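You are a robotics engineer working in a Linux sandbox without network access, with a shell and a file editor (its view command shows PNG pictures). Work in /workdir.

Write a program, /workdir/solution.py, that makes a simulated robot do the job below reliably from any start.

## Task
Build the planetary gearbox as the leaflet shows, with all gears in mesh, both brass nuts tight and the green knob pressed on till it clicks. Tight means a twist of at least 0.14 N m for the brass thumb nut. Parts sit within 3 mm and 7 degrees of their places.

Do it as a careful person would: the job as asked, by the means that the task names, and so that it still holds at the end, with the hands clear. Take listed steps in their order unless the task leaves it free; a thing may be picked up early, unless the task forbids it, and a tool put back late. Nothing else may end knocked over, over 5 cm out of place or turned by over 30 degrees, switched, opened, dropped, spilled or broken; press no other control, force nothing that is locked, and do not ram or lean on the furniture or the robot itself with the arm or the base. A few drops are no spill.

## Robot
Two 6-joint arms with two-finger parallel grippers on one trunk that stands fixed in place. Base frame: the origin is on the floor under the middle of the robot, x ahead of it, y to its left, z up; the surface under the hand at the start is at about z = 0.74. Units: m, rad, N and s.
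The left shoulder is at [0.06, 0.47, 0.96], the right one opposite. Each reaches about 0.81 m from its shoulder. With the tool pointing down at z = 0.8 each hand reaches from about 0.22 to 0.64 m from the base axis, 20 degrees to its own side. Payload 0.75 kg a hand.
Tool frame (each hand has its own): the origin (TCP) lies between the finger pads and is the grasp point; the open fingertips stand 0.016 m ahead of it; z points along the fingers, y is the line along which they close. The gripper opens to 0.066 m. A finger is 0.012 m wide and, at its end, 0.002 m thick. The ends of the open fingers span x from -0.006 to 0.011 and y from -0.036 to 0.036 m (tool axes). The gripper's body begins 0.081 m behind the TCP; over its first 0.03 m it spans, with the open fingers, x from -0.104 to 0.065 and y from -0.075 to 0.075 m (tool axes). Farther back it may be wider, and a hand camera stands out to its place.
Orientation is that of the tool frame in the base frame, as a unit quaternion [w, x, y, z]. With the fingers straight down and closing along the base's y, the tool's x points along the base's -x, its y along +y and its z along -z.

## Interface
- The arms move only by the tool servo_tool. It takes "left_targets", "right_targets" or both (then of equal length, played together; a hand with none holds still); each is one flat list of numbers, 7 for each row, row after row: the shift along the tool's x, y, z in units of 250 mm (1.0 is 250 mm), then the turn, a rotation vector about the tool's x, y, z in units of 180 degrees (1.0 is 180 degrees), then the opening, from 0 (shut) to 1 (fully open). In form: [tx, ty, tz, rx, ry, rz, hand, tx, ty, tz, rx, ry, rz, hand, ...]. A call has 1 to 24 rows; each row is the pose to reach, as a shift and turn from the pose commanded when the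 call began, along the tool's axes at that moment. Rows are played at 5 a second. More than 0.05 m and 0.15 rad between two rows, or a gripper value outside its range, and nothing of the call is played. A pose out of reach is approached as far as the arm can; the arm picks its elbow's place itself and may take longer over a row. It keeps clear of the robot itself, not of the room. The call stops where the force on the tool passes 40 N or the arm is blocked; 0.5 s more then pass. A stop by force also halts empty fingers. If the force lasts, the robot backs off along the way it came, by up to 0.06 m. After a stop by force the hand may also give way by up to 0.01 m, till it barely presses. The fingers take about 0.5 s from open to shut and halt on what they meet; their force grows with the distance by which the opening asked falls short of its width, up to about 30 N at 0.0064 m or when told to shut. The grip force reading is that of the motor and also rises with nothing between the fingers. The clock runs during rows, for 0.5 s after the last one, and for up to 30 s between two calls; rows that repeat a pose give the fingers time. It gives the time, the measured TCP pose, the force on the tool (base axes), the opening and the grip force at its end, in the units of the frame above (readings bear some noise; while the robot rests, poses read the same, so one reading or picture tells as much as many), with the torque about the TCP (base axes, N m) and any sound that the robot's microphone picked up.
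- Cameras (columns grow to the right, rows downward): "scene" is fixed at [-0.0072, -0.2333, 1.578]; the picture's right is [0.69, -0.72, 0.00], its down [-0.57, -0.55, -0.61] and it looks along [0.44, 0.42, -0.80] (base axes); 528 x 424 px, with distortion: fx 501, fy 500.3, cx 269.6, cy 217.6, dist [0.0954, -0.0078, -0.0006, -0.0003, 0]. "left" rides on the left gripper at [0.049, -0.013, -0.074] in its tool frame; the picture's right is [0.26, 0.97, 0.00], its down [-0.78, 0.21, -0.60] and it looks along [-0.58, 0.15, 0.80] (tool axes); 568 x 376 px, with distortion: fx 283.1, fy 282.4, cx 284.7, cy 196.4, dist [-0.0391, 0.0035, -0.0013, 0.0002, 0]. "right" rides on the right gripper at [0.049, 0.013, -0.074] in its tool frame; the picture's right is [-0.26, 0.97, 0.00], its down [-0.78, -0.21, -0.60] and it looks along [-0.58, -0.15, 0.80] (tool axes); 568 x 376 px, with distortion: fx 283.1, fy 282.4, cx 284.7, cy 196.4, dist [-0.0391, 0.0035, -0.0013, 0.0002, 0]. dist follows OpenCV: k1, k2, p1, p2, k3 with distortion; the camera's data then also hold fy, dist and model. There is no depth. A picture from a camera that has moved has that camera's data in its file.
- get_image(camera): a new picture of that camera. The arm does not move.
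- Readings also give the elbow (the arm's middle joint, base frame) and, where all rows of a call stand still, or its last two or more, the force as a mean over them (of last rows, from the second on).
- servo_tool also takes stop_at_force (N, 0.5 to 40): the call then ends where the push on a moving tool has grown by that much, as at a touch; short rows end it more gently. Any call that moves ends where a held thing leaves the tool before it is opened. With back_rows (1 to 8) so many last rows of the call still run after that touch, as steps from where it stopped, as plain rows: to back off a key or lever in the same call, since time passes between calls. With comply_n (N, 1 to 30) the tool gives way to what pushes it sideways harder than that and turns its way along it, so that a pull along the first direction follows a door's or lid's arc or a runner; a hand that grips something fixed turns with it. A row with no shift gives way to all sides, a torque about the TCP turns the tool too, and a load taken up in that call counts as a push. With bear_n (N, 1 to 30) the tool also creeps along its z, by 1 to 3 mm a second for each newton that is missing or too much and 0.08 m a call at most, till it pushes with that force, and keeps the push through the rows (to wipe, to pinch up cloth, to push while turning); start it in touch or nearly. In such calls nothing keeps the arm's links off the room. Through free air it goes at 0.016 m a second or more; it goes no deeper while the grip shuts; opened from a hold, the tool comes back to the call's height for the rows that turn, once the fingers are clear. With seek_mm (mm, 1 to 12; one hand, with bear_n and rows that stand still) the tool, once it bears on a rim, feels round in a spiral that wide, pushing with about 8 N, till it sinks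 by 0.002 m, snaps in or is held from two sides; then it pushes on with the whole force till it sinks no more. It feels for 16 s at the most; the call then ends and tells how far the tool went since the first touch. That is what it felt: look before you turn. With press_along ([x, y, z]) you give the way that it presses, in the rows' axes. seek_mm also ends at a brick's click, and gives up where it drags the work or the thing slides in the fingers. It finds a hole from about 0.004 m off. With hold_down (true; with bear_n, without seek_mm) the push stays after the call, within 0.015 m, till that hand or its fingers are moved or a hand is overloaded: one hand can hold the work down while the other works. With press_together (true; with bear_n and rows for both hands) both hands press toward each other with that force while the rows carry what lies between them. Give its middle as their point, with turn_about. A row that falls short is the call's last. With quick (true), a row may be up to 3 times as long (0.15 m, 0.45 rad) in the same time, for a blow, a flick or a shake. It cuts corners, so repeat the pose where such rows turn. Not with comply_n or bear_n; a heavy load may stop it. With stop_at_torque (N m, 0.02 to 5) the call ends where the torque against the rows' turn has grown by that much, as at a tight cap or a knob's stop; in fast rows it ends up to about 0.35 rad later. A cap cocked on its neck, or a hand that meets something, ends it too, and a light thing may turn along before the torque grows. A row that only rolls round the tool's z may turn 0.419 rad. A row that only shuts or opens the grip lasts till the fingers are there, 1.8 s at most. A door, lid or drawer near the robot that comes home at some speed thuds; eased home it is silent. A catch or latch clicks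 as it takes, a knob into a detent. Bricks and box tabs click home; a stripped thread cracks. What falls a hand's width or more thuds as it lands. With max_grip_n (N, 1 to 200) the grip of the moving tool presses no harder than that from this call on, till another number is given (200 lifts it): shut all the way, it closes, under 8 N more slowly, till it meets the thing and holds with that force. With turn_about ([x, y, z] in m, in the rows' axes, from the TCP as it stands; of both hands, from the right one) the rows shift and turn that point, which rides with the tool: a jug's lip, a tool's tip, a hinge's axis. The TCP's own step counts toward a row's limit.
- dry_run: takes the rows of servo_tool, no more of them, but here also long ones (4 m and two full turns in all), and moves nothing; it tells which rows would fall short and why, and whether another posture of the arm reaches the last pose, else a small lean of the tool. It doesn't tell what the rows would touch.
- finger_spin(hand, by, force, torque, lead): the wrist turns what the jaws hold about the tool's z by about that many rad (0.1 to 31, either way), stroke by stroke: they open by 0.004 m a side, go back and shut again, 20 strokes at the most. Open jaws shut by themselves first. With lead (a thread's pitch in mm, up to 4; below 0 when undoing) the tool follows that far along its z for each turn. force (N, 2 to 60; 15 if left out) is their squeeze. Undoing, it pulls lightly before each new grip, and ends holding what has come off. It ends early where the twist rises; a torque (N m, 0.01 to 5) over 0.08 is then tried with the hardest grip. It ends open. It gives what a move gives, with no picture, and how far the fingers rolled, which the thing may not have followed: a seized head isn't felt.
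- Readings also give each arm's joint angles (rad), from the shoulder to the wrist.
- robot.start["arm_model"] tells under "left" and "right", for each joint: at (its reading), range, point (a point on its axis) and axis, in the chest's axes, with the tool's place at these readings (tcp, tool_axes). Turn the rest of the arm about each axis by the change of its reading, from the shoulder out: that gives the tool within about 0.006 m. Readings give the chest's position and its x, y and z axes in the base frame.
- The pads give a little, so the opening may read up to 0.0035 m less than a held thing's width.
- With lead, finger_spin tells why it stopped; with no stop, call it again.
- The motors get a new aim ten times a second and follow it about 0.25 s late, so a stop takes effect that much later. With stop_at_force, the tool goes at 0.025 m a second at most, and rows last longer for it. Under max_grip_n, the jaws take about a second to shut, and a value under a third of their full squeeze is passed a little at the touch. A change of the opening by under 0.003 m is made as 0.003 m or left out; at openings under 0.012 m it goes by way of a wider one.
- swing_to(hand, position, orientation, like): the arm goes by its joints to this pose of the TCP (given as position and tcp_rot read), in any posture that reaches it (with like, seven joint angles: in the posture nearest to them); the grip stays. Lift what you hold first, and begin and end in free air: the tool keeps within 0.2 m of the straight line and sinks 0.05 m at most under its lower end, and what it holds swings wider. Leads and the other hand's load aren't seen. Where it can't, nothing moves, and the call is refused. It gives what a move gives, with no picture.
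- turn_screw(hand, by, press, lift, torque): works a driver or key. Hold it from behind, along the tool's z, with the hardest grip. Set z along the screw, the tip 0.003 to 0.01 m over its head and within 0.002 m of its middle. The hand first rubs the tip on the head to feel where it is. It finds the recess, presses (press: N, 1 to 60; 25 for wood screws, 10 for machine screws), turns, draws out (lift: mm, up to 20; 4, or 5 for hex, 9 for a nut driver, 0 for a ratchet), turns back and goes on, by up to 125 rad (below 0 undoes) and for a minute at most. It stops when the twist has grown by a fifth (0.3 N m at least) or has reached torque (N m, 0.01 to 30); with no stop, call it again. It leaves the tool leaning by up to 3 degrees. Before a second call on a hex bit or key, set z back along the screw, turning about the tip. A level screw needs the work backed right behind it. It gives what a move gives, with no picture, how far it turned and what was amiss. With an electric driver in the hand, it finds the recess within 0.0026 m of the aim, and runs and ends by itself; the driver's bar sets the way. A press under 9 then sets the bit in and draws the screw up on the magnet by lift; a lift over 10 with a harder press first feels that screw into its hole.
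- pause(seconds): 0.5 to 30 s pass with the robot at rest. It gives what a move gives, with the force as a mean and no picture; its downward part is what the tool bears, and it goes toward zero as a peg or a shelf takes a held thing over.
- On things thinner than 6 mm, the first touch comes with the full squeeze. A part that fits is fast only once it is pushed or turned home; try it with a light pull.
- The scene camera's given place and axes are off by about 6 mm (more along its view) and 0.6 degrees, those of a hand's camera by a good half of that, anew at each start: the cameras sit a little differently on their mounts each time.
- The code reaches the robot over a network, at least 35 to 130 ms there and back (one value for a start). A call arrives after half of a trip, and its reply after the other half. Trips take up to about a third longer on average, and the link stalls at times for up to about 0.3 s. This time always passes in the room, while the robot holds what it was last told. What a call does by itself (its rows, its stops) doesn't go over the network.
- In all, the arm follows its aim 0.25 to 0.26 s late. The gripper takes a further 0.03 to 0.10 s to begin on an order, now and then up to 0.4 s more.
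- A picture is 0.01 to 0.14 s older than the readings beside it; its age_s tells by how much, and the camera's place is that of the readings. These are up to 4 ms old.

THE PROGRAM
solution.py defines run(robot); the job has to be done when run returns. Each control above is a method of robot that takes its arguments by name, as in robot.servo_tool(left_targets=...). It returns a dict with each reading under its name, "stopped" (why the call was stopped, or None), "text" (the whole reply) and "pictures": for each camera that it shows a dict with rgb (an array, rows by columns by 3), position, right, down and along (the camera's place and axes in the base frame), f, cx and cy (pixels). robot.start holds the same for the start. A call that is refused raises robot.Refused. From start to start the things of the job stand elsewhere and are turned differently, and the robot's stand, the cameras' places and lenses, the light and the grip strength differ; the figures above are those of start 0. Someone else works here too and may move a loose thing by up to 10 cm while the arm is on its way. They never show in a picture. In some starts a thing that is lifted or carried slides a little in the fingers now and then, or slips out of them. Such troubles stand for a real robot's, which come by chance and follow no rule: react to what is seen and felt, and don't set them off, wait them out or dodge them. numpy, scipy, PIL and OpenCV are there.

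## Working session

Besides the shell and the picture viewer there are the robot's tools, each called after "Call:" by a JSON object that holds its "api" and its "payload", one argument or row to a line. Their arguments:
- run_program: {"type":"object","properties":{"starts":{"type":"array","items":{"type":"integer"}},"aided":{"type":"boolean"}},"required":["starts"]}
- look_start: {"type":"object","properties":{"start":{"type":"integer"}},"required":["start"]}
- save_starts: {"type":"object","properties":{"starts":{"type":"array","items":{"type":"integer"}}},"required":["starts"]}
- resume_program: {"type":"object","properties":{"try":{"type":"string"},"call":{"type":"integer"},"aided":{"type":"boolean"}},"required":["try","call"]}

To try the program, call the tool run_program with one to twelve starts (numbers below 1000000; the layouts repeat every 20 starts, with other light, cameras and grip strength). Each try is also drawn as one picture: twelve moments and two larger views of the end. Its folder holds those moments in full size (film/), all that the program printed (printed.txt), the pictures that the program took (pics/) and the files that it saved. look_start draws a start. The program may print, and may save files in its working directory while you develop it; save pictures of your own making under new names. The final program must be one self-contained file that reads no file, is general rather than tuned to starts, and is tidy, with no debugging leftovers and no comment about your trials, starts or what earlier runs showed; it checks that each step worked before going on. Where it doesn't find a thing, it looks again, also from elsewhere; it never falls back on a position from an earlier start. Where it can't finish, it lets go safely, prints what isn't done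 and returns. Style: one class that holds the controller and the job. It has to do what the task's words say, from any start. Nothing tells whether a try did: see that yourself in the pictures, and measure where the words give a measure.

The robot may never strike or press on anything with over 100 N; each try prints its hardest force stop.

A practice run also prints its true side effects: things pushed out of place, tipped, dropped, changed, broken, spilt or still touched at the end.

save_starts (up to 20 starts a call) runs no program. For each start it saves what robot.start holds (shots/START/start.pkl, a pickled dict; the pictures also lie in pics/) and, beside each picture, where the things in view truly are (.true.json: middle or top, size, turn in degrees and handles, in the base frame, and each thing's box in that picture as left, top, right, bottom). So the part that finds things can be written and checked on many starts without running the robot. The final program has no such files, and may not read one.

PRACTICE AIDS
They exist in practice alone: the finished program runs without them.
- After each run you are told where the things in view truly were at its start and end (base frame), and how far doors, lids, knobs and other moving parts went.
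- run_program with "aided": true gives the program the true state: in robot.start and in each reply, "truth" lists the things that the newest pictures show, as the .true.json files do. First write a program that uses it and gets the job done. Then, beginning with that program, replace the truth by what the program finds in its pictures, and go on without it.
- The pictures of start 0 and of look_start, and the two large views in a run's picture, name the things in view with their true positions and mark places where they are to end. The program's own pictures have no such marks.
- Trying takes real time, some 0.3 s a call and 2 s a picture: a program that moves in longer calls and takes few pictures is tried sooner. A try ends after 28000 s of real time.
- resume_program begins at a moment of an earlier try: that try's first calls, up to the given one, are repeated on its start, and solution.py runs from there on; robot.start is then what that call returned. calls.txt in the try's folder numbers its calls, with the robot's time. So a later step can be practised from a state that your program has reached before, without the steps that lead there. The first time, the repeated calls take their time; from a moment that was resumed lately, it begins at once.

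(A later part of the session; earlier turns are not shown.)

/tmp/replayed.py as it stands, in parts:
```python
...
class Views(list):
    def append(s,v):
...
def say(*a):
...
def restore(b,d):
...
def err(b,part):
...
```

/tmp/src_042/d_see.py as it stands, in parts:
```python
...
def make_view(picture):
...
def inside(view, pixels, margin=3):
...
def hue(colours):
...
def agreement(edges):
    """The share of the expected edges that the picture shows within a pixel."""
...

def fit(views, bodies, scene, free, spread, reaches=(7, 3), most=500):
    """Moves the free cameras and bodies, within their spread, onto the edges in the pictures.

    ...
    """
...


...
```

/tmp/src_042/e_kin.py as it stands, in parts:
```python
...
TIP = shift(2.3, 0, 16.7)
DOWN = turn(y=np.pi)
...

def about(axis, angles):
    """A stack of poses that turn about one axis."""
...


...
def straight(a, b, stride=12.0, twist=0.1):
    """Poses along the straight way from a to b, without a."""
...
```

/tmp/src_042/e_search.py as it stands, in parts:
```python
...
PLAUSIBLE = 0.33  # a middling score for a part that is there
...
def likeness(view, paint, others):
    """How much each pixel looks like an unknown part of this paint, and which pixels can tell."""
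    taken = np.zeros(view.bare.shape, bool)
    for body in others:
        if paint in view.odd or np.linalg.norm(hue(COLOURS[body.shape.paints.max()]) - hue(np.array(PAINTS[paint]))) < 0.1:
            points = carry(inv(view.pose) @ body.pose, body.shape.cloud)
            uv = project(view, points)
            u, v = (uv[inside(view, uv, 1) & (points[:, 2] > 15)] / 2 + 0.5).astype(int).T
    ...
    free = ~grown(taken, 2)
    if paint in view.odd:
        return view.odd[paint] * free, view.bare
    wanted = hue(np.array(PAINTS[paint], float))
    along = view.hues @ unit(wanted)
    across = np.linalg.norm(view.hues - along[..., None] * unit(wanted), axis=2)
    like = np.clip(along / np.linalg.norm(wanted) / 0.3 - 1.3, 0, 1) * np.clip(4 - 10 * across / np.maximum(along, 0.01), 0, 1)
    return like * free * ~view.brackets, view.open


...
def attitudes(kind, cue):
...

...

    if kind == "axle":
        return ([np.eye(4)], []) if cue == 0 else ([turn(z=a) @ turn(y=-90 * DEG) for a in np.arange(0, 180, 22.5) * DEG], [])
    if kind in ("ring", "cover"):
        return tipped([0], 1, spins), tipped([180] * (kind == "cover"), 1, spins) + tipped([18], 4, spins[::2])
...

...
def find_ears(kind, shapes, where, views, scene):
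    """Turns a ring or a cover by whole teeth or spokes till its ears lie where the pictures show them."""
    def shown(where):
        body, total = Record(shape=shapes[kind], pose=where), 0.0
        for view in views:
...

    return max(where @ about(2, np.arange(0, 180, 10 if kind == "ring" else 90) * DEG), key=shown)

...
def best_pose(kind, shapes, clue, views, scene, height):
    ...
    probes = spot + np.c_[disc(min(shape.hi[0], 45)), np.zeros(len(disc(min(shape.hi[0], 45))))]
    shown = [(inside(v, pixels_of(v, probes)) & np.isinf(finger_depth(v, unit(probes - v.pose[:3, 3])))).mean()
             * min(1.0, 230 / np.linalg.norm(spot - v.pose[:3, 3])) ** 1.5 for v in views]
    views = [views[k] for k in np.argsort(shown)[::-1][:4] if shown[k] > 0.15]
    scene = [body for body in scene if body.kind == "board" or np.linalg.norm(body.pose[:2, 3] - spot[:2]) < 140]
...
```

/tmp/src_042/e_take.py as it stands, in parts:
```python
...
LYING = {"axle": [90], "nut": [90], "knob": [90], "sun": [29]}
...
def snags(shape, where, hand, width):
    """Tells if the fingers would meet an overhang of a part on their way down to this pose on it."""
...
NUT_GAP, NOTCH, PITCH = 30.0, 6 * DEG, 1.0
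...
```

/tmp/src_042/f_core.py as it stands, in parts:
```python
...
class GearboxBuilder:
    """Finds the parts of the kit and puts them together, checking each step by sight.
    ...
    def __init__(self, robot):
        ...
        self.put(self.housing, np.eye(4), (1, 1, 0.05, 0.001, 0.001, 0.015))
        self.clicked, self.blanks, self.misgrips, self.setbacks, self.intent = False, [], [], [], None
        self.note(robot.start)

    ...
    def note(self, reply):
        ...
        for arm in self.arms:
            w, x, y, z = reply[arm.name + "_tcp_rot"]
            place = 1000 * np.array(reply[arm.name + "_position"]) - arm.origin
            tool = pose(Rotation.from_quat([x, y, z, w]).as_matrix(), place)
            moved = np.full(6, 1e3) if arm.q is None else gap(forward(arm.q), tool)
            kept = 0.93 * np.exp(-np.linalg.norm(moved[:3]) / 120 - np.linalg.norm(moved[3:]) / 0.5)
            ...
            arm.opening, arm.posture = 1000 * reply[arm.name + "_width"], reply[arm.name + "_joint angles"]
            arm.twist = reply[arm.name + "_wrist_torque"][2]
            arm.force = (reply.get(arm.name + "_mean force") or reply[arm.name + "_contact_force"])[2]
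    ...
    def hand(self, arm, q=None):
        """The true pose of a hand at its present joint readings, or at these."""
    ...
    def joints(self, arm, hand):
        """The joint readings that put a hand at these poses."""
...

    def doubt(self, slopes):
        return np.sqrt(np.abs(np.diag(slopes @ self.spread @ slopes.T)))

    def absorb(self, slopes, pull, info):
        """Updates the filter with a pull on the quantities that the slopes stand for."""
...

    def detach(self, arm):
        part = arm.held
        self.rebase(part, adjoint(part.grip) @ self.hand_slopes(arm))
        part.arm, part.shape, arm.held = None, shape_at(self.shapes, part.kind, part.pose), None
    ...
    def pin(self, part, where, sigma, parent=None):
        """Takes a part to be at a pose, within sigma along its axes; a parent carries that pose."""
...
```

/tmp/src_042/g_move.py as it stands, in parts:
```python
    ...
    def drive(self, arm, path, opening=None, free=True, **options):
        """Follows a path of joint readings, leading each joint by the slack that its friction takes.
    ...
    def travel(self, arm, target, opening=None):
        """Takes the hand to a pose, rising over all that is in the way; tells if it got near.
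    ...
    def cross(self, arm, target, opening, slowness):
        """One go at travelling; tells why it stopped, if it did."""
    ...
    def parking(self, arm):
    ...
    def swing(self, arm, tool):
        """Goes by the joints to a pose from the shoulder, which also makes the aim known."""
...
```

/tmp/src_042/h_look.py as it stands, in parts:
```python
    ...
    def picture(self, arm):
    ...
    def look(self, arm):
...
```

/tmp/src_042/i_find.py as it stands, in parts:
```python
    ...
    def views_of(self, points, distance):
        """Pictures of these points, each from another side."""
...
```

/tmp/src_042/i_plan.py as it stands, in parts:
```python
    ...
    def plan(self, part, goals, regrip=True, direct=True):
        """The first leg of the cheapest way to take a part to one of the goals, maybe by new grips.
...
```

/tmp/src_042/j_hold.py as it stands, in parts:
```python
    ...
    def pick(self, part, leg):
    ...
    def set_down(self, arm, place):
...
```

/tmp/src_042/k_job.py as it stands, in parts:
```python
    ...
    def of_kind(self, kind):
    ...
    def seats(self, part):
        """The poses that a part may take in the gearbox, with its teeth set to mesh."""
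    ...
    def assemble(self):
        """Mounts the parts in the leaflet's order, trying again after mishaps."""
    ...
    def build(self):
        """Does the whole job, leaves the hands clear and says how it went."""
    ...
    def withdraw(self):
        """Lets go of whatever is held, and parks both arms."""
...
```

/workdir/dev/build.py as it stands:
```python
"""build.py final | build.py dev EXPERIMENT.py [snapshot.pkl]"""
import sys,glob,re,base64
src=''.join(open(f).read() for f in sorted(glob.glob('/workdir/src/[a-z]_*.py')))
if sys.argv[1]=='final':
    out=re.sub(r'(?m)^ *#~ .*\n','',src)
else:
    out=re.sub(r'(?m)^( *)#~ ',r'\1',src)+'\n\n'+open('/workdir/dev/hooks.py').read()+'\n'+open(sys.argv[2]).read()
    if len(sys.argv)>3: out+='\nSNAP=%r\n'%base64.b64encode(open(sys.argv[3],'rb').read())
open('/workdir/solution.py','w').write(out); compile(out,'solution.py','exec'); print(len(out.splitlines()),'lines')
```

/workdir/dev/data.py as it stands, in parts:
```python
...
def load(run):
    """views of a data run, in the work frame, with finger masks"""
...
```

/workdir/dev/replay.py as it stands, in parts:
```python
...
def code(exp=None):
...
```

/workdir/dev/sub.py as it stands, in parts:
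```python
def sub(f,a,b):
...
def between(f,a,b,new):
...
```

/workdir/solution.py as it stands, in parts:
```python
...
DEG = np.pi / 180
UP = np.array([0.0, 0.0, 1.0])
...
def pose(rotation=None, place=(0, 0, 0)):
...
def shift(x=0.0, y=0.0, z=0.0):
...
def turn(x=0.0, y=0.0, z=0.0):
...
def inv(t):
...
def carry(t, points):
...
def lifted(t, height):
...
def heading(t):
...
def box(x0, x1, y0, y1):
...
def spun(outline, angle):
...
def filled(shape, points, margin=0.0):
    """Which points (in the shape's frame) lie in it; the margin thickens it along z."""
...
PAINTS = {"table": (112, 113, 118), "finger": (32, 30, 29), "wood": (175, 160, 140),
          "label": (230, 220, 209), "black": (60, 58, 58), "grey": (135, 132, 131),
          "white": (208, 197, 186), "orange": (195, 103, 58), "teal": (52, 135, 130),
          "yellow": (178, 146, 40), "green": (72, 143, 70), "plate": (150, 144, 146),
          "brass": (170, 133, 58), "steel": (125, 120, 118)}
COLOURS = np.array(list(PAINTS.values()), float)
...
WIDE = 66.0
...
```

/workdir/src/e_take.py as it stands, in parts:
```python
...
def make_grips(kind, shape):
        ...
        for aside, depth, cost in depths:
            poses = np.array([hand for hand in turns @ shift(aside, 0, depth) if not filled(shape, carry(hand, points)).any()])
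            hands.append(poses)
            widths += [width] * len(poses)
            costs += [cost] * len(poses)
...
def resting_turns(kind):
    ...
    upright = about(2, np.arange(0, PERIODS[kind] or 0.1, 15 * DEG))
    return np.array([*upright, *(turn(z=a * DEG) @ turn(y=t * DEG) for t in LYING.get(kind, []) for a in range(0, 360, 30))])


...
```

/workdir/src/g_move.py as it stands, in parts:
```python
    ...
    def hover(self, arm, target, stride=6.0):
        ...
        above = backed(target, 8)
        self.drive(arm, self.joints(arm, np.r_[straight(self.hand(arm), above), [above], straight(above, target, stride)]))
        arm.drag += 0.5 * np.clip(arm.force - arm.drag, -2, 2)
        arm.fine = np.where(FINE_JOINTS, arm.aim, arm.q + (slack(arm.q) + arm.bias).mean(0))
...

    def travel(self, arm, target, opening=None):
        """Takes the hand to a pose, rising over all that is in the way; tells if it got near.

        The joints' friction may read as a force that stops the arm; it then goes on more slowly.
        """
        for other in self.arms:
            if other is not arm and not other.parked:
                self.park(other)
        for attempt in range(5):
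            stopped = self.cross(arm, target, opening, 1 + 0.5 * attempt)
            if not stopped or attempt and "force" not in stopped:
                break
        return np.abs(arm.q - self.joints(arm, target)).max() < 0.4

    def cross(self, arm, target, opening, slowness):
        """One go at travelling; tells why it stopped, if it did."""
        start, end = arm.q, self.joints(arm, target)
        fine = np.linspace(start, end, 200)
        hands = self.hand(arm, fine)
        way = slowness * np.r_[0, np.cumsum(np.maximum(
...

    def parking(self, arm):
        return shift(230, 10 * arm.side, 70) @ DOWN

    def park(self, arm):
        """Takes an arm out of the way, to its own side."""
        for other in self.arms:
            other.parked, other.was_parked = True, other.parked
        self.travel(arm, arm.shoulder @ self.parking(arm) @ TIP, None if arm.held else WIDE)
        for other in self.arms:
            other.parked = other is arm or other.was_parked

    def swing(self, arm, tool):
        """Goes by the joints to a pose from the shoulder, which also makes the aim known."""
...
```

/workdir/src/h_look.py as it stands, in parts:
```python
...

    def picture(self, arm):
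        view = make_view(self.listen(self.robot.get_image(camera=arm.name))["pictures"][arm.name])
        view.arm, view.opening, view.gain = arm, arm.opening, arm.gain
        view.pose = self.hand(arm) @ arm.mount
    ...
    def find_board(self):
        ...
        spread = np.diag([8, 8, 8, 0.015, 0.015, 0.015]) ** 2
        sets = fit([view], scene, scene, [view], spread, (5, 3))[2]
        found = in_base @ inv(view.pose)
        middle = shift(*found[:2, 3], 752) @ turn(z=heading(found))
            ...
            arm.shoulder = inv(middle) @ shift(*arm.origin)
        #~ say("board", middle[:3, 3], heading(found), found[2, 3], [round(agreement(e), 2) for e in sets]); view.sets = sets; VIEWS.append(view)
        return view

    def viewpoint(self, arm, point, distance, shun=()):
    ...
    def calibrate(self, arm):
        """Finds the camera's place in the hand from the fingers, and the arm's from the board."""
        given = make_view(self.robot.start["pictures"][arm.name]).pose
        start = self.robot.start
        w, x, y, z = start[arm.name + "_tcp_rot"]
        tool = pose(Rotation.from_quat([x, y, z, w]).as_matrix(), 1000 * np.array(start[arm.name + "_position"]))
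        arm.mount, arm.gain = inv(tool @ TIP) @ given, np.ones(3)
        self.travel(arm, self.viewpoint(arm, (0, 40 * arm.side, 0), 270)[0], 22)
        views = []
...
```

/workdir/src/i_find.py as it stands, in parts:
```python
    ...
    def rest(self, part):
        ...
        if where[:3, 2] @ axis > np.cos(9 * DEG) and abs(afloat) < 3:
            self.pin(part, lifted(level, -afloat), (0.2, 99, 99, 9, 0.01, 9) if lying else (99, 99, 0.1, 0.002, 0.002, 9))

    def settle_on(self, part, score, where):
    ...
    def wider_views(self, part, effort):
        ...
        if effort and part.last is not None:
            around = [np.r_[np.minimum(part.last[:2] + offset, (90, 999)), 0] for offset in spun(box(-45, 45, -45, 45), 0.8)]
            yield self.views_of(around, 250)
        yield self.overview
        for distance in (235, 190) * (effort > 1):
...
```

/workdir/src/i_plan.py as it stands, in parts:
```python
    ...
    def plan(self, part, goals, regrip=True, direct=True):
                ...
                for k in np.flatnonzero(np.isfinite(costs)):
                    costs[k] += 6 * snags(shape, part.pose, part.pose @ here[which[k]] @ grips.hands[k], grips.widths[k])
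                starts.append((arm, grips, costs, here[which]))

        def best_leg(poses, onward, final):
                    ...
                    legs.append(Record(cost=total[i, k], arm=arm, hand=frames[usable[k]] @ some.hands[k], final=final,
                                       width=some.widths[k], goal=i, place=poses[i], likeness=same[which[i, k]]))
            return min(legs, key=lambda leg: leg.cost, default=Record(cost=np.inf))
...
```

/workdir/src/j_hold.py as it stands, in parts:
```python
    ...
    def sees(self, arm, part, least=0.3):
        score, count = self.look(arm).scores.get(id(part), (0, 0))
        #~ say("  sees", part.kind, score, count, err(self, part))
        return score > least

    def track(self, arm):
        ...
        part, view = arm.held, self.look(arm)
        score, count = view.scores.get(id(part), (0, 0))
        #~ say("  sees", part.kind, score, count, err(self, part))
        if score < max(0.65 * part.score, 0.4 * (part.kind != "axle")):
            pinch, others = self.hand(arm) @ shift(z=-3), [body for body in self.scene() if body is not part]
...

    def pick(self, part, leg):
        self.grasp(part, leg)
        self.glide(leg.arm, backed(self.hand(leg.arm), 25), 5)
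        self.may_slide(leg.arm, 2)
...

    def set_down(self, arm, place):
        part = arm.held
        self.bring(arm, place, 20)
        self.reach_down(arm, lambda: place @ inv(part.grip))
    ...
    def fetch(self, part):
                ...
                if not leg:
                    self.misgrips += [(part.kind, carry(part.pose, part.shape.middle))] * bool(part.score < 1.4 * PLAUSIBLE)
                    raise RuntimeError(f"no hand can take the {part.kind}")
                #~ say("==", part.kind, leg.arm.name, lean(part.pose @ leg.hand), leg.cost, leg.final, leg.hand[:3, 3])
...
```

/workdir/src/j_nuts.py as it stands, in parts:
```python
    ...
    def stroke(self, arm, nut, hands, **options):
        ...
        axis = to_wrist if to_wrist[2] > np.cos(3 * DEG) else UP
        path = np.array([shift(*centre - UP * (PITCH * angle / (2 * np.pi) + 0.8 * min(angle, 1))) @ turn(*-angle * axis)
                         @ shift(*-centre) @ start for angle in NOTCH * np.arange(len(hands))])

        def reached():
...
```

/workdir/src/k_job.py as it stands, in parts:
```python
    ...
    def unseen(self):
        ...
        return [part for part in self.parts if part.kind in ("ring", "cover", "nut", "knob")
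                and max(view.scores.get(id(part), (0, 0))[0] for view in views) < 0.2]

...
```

```bash
cd /workdir; cp -r src /tmp/src_043; grep -n "doubt(" dev/*.py | head -5; PYTHONPATH=dev:$PYTHONPATH python - <<'E'
from sub import *
# core
sub('f_core.py','''    def doubt(self, slopes):
        return np.sqrt(np.abs(np.diag(slopes @ self.spread @ slopes.T)))

''','')
sub('f_core.py','''            arm.twist = reply''','''            #~ arm.twist = reply''')
sub('f_core.py','''        self.clicked, self.blanks, self.misgrips, self.setbacks, self.intent = False, [], [], [], None
''','''        self.clicked = False
        self.overview = []  # the latest pictures of the whole table
        self.blanks, self.misgrips = [], []  # (kind, place) where a close look or the fingers found nothing
        self.intent, self.setbacks = None, []  # the hand pose being aimed at, and those that ended in a mishap
''')
sub('f_core.py','''    def detach(self, arm):
''','''    def detach(self, arm):
        """Leaves the held part where it is; returns it."""
''')
# moving
sub('g_move.py','''        self.drive(arm, self.joints(arm, np.r_[straight(self.hand(arm), above), [above], straight(above, target, stride)]))
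''','''        path = np.r_[straight(self.hand(arm), above), [above], straight(above, target, stride)]
        self.drive(arm, self.joints(arm, path))
''')
between('g_move.py','    def travel(self','    def cross(self','''    def travel(self, arm, target, opening=None):
        """Parks the other arm and takes the hand to a pose; tells if it got near."""
        for other in self.arms:
            if other is not arm and not other.parked:
                self.park(other)
        return self.go(arm, target, opening)

    def go(self, arm, target, opening):
        """Takes the hand to a pose, rising over all that is in the way; tells if it got near.

        The joints' friction may read as a force that stops the arm; it then goes on more slowly.
        """
        for attempt in range(5):
            stopped = self.cross(arm, target, opening, 1 + 0.5 * attempt)
            if not stopped or attempt and "force" not in stopped:
                break
        return np.abs(arm.q - self.joints(arm, target)).max() < 0.4

''')
sub('g_move.py','"""One go at travelling; tells','"""One go at getting to a pose; tells')
between('g_move.py','    def parking(self','    def swing(self','''    def parking(self, arm):
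        """Where a tool is out of the way, from its shoulder."""
        return shift(230, 10 * arm.side, 70) @ DOWN

    def park(self, arm):
        self.go(arm, arm.shoulder @ self.parking(arm) @ TIP, None if arm.held else WIDE)
        arm.parked = True

''')
# looking
sub('h_look.py','''        sets = fit([view], scene, scene, [view], spread, (5, 3))[2]
''','''        fit([view], scene, scene, [view], spread, (5, 3))
''')
sub('h_look.py''','''        #~ say("board", middle[:3, 3], heading(found), found[2, 3], [round(agreement(e), 2) for e in sets]); view.sets = sets; VIEWS.append(view)
        return view
''','''        #~ say("board", middle[:3, 3], heading(found), found[2, 3]); VIEWS.append(view)
''')
sub('h_look.py','''    def picture(self, arm):
''','''    def picture(self, arm):
        """A new view from a hand's camera, placed where the filter takes that camera to be."""
''')
sub('h_look.py','''        given = make_view(self.robot.start["pictures"][arm.name]).pose
        start = self.robot.start
        w, x, y, z = start[arm.name + "_tcp_rot"]
        tool = pose(Rotation.from_quat([x, y, z, w]).as_matrix(), 1000 * np.array(start[arm.name + "_position"]))
        arm.mount, arm.gain = inv(tool @ TIP) @ given, np.ones(3)
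''','''        given = make_view(self.robot.start["pictures"][arm.name]).pose
        arm.mount, arm.gain = inv(tool_pose(self.robot.start, arm.name) @ TIP) @ given, np.ones(3)
''')
sub('f_core.py','''            w, x, y, z = reply[arm.name + "_tcp_rot"]
            place = 1000 * np.array(reply[arm.name + "_position"]) - arm.origin
            tool = pose(Rotation.from_quat([x, y, z, w]).as_matrix(), place)
''','''            tool = shift(*-arm.origin) @ tool_pose(reply, arm.name)
''')
sub('e_kin.py','''def about(axis, angles):''','''def tool_pose(reply, name):
    """The pose in the base frame that a reply gives for a tool."""
    w, x, y, z = reply[name + "_tcp_rot"]
    return pose(Rotation.from_quat([x, y, z, w]).as_matrix(), 1000 * np.array(reply[name + "_position"]))


def about(axis, angles):''')
# holding
sub('j_hold.py','''        score, count = self.look(arm).scores.get(id(part), (0, 0))
        #~ say("  sees", part.kind, score, count, err(self, part))
        return score > least
''','''        """Takes a picture, and tells if it shows a part where that is taken to be."""
        score = shown(self.look(arm), part)
        #~ say("  sees", part.kind, score, err(self, part))
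        return score > least
''')
sub('j_hold.py','''        score, count = view.scores.get(id(part), (0, 0))
        #~ say("  sees", part.kind, score, count, err(self, part))
''','''        score = shown(view, part)
        #~ say("  sees", part.kind, score, err(self, part))
''')
sub('k_job.py','max(view.scores.get(id(part), (0, 0))[0] for view in views) < 0.2]','max(shown(view, part) for view in views) < 0.2]')
sub('d_see.py','''def fit(views,''','''def shown(view, body):
    """The agreement that was noted for a body when the view was matched."""
    return view.scores.get(id(body), (0, 0))[0]


def fit(views,''')
sub('e_search.py','''    def shown(where):
        body, total''','''    def support(where):
        body, total''')
sub('e_search.py','key=shown)','key=support)')
sub('e_search.py','''    shown = [(inside(v,''','''    merit = [(inside(v,''')
sub('e_search.py','np.argsort(shown)[::-1][:4] if shown[k] > 0.15]','np.argsort(merit)[::-1][:4] if merit[k] > 0.15]')
sub('j_hold.py','''    def pick(self, part, leg):
''','''    def pick(self, part, leg):
        """Grips a part, lifts it and sees how it sits in the fingers."""
''')
sub('j_hold.py','''    def set_down(self, arm, place):
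''','''    def set_down(self, arm, place):
        """Puts the held part on the board."""
''')
sub('j_hold.py','''                    self.misgrips += [(part.kind, carry(part.pose, part.shape.middle))] * bool(part.score < 1.4 * PLAUSIBLE)
''','''                    if part.score < 1.4 * PLAUSIBLE:
                        self.misgrips.append((part.kind, carry(part.pose, part.shape.middle)))
''')
sub('i_plan.py','width=some.widths[k], goal=i, place','width=some.widths[k], place')
sub('i_plan.py','''                    costs[k] += 6 * snags(shape, part.pose, part.pose @ here[which[k]] @ grips.hands[k], grips.widths[k])
''','''                    hand = part.pose @ here[which[k]] @ grips.hands[k]
                    costs[k] += 6 * snags(shape, part.pose, hand, grips.widths[k])
''')
# long lines
sub('e_search.py','''    taken = np.zeros(view.bare.shape, bool)
    for body in others:
        if paint in view.odd or np.linalg.norm(hue(COLOURS[body.shape.paints.max()]) - hue(np.array(PAINTS[paint]))) < 0.1:
''','''    taken = np.zeros(view.bare.shape, bool)
    wanted = None if paint in view.odd else hue(np.array(PAINTS[paint], float))
    for body in others:
        if wanted is None or np.linalg.norm(hue(COLOURS[body.shape.paints.max()]) - wanted) < 0.1:
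''')
sub('e_search.py','''    if paint in view.odd:
        return view.odd[paint] * free, view.bare
    wanted = hue(np.array(PAINTS[paint], float))
''','''    if wanted is None:
        return view.odd[paint] * free, view.bare
''')
sub('e_search.py','''    like = np.clip(along / np.linalg.norm(wanted) / 0.3 - 1.3, 0, 1) * np.clip(4 - 10 * across / np.maximum(along, 0.01), 0, 1)
    return like * free * ~view.brackets, view.open
''','''    vivid = np.clip(along / np.linalg.norm(wanted) / 0.3 - 1.3, 0, 1)
    pure = np.clip(4 - 10 * across / np.maximum(along, 0.01), 0, 1)
    return vivid * pure * free * ~view.brackets, view.open
''')
sub('e_search.py','''        return ([np.eye(4)], []) if cue == 0 else ([turn(z=a) @ turn(y=-90 * DEG) for a in np.arange(0, 180, 22.5) * DEG], [])
''','''        lying = [turn(z=a) @ turn(y=-90 * DEG) for a in np.arange(0, 180, 22.5) * DEG]
        return lying if cue else [np.eye(4)], []
''')
sub('e_take.py','''            poses = np.array([hand for hand in turns @ shift(aside, 0, depth) if not filled(shape, carry(hand, points)).any()])
''','''            poses = np.array([hand for hand in turns @ shift(aside, 0, depth)
                              if not filled(shape, carry(hand, points)).any()])
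''')
sub('e_take.py','''    return np.array([*upright, *(turn(z=a * DEG) @ turn(y=t * DEG) for t in LYING.get(kind, []) for a in range(0, 360, 30))])
''','''    lying = [turn(z=a * DEG) @ turn(y=t * DEG) for t in LYING.get(kind, []) for a in range(0, 360, 30)]
    return np.array([*upright, *lying])
''')
sub('i_find.py','''            self.pin(part, lifted(level, -afloat), (0.2, 99, 99, 9, 0.01, 9) if lying else (99, 99, 0.1, 0.002, 0.002, 9))
''','''            sigma = (0.2, 99, 99, 9, 0.01, 9) if lying else (99, 99, 0.1, 0.002, 0.002, 9)
            self.pin(part, lifted(level, -afloat), sigma)
''')
sub('i_find.py','''            around = [np.r_[np.minimum(part.last[:2] + offset, (90, 999)), 0] for offset in spun(box(-45, 45, -45, 45), 0.8)]
            yield self.views_of(around, 250)
''','''            around = np.minimum(part.last[:2] + spun(box(-45, 45, -45, 45), 0.8), (90, np.inf))
            yield self.views_of(np.c_[around, np.zeros(4)], 250)
''')
sub('j_nuts.py','''        path = np.array([shift(*centre - UP * (PITCH * angle / (2 * np.pi) + 0.8 * min(angle, 1))) @ turn(*-angle * axis)
                         @ shift(*-centre) @ start for angle in NOTCH * np.arange(len(hands))])
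''','''        path = np.array([shift(*centre - UP * (PITCH * angle / (2 * np.pi) + 0.8 * min(angle, 1)))
                         @ turn(*-angle * axis) @ shift(*-centre) @ start for angle in NOTCH * np.arange(len(hands))])
''')
sub('dev/build.py',"    out=re.sub(r'(?m)^ *#~ .*\\n','',src)\n","    out=re.sub(r'(?m)^ *#~ .*\\n','',src)\n    out=re.sub(r'\\n+(# -----)',r'\\n\\n\\n\\1',out); out=re.sub(r'\\n+(    # -----)',r'\\n\\n\\1',out)\n")
E
python dev/build.py final; python dev/lint.py; awk 'length>120' solution.py | wc -l; grep -n -B4 -A2 "# ------" solution.py | cut -c1-90 | head -150; grep -n "leg.goal\|\.goal" src/*.py dev/t19.py
```

```text
2355 lines
attrs never read [None]
undefined set()
0
15-DEG = np.pi / 180
16-UP = np.array([0.0, 0.0, 1.0])
17-
18-
19:# ---------------------------------------------------------------- poses
20-
21-def unit(v):
--
81-def heading(t):
82-    return np.arctan2(t[1, 0] - t[0, 1], t[0, 0] + t[1, 1])
83-
84-
85:# ---------------------------------------------------------------- shapes
86-
87-def disc(radius, x=0.0, y=0.0):
--
196-            rows.append(np.c_[points, np.tile([*UP, 0, 3 * w.index + 2], (len(k), 1))]
197-    return np.vstack(rows)
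198-
199-
200:# ---------------------------------------------------------------- the kit
201-
202-TABLE = -12.0
--
265-        "streak": [(box(0, 1, -4, 4), 0, 24, "black", 0), (disc(1.4, 2.4), 1, 23, "lab
266-    }
267-
268-
269:# ---------------------------------------------------------------- seeing
270-
271-def make_view(picture):
--
546-    """How well the bodies' edges lie on real ones when the bodies are shifted by thes
547-    return edge_answers(sets, softness, lambda points, _: pixels_of(sets[0].view, poin
548-
549-
550:# ---------------------------------------------------------------- the hand
551-
552-# The hand frame has the tool's axes and its origin midway between the fingertips.
--
642-                     for points in (TIP_SKIN, FINGER_SKIN))
643-    return tips, np.vstack([fingers, PALM_SKIN])
644-
645-
646:# ---------------------------------------------------------------- the arm
647-
648-UPPER, FOREARM, WRIST = np.array([59.55, 0.0, 300.0]), 300.0, 200.0
--
729-    r = t[:3, :3].T
730-    return np.block([[r, r @ np.cross(np.eye(3), -t[:3, 3])], [np.zeros((3, 3)), r]])
731-
732-
733:# ---------------------------------------------------------------- the terrain
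734-
735-GROUND_X, GROUND_Y = np.arange(-340, 341), np.arange(-700, 701)
--
768-    placed = points.astype(np.float32) @ poses[..., :3, :3].swapaxes(-1, -2) + poses[.
769-    return (placed[..., 2] - height.take(ground_cell(placed))).min(-1)
770-
771-
772:# ---------------------------------------------------------------- searching
773-
774-NEAR_EDGE = -212
--
965-            break
966-    return best
967-
968-
969:# ---------------------------------------------------------------- grips
970-
971-# Where each kind can be gripped: the hand's turns about the part's axis (degrees), th
--
1063-THREAD = 6.1 + SPARE  # the advance that a nut is given: its way down the stud and so
1064-SNUG, TIGHT = 0.09, 0.15  # N m
1065-
1066-
1067:# ---------------------------------------------------------------- the controller and
1068-
1069-KIT = ("bearing", "carrier", "axle", "axle", "axle", "planet", "planet", "planet",
--
1106-        self.blanks, self.misgrips = [], []  # (kind, place) where a close look or th
1107-        self.intent, self.setbacks = None, []  # the hand pose being aimed at, and th
1108-        self.note(robot.start)
1109-
1110:    # ------------------------------------------------------------ what is known
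1111-
1112-    def listen(self, reply):
--
1242-                points = carry(part.pose, part.shape.cloud)
1243-                np.maximum.at(height.reshape(-1), ground_cell(points), points[:, 2])
1244-        return height
1245-
1246:    # ------------------------------------------------------------ moving
1247-
1248-    def send(self, arm, aims, orders, **options):
--
1399-
1400-    def set_opening(self, arm, opening, rows=3, **options):
1401-        return self.send(arm, [arm.aim] * rows, [opening] * rows, **options)
1402-
1403:    # ------------------------------------------------------------ looking
1404-
1405-    def picture(self, arm):
--
1532-            self.travel(arm, self.viewpoint(arm, (x, y * arm.side, 0), distance)[0], 
1533-            views.append(self.look(arm))
1534-        return views
1535-
1536:    # ------------------------------------------------------------ finding
1537-
1538-    def rest(self, part):
--
1681-            for part in parts:
1682-                if part.score < 1.1 * PLAUSIBLE:
1683-                    self.locate(part, 0)
1684-
1685:    # ------------------------------------------------------------ planning
1686-
1687-    def obstacles(self, part):
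--
1788-                onward += REGRIP * (not direct) * (places[:, 2, 2] < 0.5)
1789-                leg = min(leg, best_leg(lifted(places, 1), onward, False), key=lambda
1790-        return leg if np.isfinite(leg.cost) else None
1791-
1792:    # ------------------------------------------------------------ taking and placing
1793-
1794-    def sees(self, arm, part, least=0.3):
--
2021-            raise RuntimeError(f"no hand can take the {part.kind}")
2022-        self.grasp(part, leg)
2023-        return leg.arm
2024-
2025:    # ------------------------------------------------------------ screwing and press
2026-
2027-    def easy_run(self, arm, hands, maps, bend):
--
2138-            arm.fine = arm.fine + np.where(np.arange(6) == 1, 0.009, 0.4 * (start - a
2139-            if self.finish(arm, [arm.fine], arm.q):
2140-                break
2141-
2142:    # ------------------------------------------------------------ the job
2143-
2144-    def of_kind(self, kind):
src/i_plan.py:95:        leg = best_leg(goals, np.zeros(len(goals)), True) if direct else Record(cost=np.inf)
dev/t19.py:35:            b.put(p,G[L.goal] if L.final else lifted(L.place,-1),np.ones(6))
```

```bash
cd /workdir; python dev/snap.py 041_start127 trouble; grep -n "TROUBLE\|MISSED" runs/041_start127/said.txt | head; cat > dev/e_cover.py <<'E'
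def experiment(b):
    real=b.make_room
    def spy(*a):
        say('MAKE ROOM',a[0].kind,a[2]); real(*a); say('ROOM MADE')
    b.make_room=spy
    for p in b.parts:
        if p.kind in('nut','knob'): p.done=True
    b.assemble(); b.withdraw(); print([p.kind for p in b.parts if not p.done])
E
python dev/build.py dev dev/e_cover.py /tmp/snap.pkl; PYTHONPATH=dev:$PYTHONPATH python - <<'E'
from replay import *
import time
ns=code(); globals().update({k:v for k,v in ns.items() if k not in('run','print','draw')})
class R: start=pickle.load(open('runs/010_start100/tape.pkl','rb'))['start']
b=GearboxBuilder(R); restore(b,pickle.load(open('/tmp/snap.pkl','rb')))
for p in b.parts: print(p.kind,p.done,None if p.pose is None else p.pose[:3,3].round(),p.arm and p.arm.name)
c=b.of_kind('cover')[0]
t=time.time(); leg=b.plan(c,lifted(b.seats(c),3)); print(leg and (leg.arm.name,leg.cost,leg.final),time.time()-t)
E
```

```text
041_start127 call 719
75:[123] MISSED nut err [18.  37.7  9.5] true [-139. -146.   -3.] tilt 0/32
546:[719] TROUBLE can't multiply sequence by non-int of type 'numpy.bool' Traceback (most recent call last):
559:[733] TROUBLE can't multiply sequence by non-int of type 'numpy.bool' Traceback (most recent call last):
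572:[747] TROUBLE can't multiply sequence by non-int of type 'numpy.bool' Traceback (most recent call last):
585:[761] TROUBLE can't multiply sequence by non-int of type 'numpy.bool' Traceback (most recent call last):
598:[775] TROUBLE can't multiply sequence by non-int of type 'numpy.bool' Traceback (most recent call last):
611:[789] TROUBLE can't multiply sequence by non-int of type 'numpy.bool' Traceback (most recent call last):
2487 lines
bearing True [ 1. -0.  6.] None
carrier True [ 0. -0.  7.] None
axle True [-29.   7.  16.] None
axle True [21. 22. 16.] None
axle True [  9. -29.  16.] None
planet True [-29.   7.  24.] None
planet True [21. 22. 24.] None
planet True [  9. -29.  24.] None
ring True [ 1. -1. 24.] None
sun True [ 0. -0. 17.] None
cover False [  89. -217.    0.] None
nut False [ -73. -137.   -0.] None
nut False [-136. -146.   -8.] None
knob False [-107. -258.    0.] None
None 2.835794448852539
```

Call:
{"api": "resume_program", "payload": {
  "try": "041_start127",
  "call": 719,
  "aided": true
}}

```text
start 127: the program ran to its end; ended at 1499 s after 116 calls; force stops 0; side effects: none; picture: runs/044_start127/film.png
truly, at the start (base frame, m): black ball bearing middle [0.535, 0.215, 0.756], turned -90.0 degrees; teal planet carrier middle [0.468, 0.399, 0.752], turned -138.0 degrees; steel planet axle middle [0.434, 0.071, 0.745], turned 142.0 degrees; orange planet gear middle [0.545, -0.05, 0.759], turned -90.0 degrees; steel planet axle middle [0.461, 0.279, 0.764], turned -37.0 degrees; orange planet gear middle [0.55, -0.161, 0.759], turned 156.0 degrees; steel planet axle middle [0.534, 0.173, 0.764], turned -5.0 degrees; orange planet gear middle [0.49, -0.114, 0.759], turned 42.0 degrees; grey ring gear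 middle [0.649, 0.236, 0.759], turned 11.0 degrees; yellow sun gear middle [0.598, -0.29, 0.763], turned 154.0 degrees; white gearbox cover middle [0.669, -0.147, 0.758], turned -58.0 degrees; brass thumb nut middle [0.459, -0.038, 0.758], turned -10.0 degrees; brass thumb nut middle [0.441, -0.076, 0.749], turned 91.0 degrees; green drive knob middle [0.473, -0.188, 0.759], turned -2.0 degrees; black gearbox housing middle [0.58, 0.07, 0.779], turned -90.0 degrees; gearbox kit board middle [0.58, 0.07, 0.75], turned -90.0 degrees
truly, at the end (base frame, m): teal planet carrier middle [0.573, 0.072, 0.767], turned 77.0 degrees; steel planet axle middle [0.589, 0.042, 0.78], turned -65.0 degrees; orange planet gear middle [0.551, 0.076, 0.783], turned -108.0 degrees; orange planet gear middle [0.601, 0.092, 0.783], turned 159.0 degrees; steel planet axle middle [0.601, 0.092, 0.78], turned 65.0 degrees; orange planet gear middle [0.589, 0.042, 0.783], turned 160.0 degrees; grey ring gear middle [0.581, 0.069, 0.783], turned 90.0 degrees; yellow sun gear middle [0.581, 0.07, 0.792], turned 129.0 degrees; white gearbox cover middle [0.581, 0.07, 0.796], turned -90.0 degrees; brass thumb nut middle [0.508, -0.183, 0.758], turned -23.0 degrees; brass thumb nut middle [0.441, -0.076, 0.749], turned 89.0 degrees; green drive knob middle [0.473, -0.188, 0.759], turned -2.0 degrees
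[]
calls 116 cpu 38 MB 322
```

```bash
cd /workdir; grep -n "ROOM\|TROUBLE\|STOP" runs/044_start127/said.txt; python dev/build.py final; cp -r src /tmp/src_045; cp solution.py /tmp/final_045.py; grep -c "#~\|say(" solution.py
```

```text
2:[6] MAKE ROOM cover inf
21:[40] ROOM MADE
2355 lines
0
```

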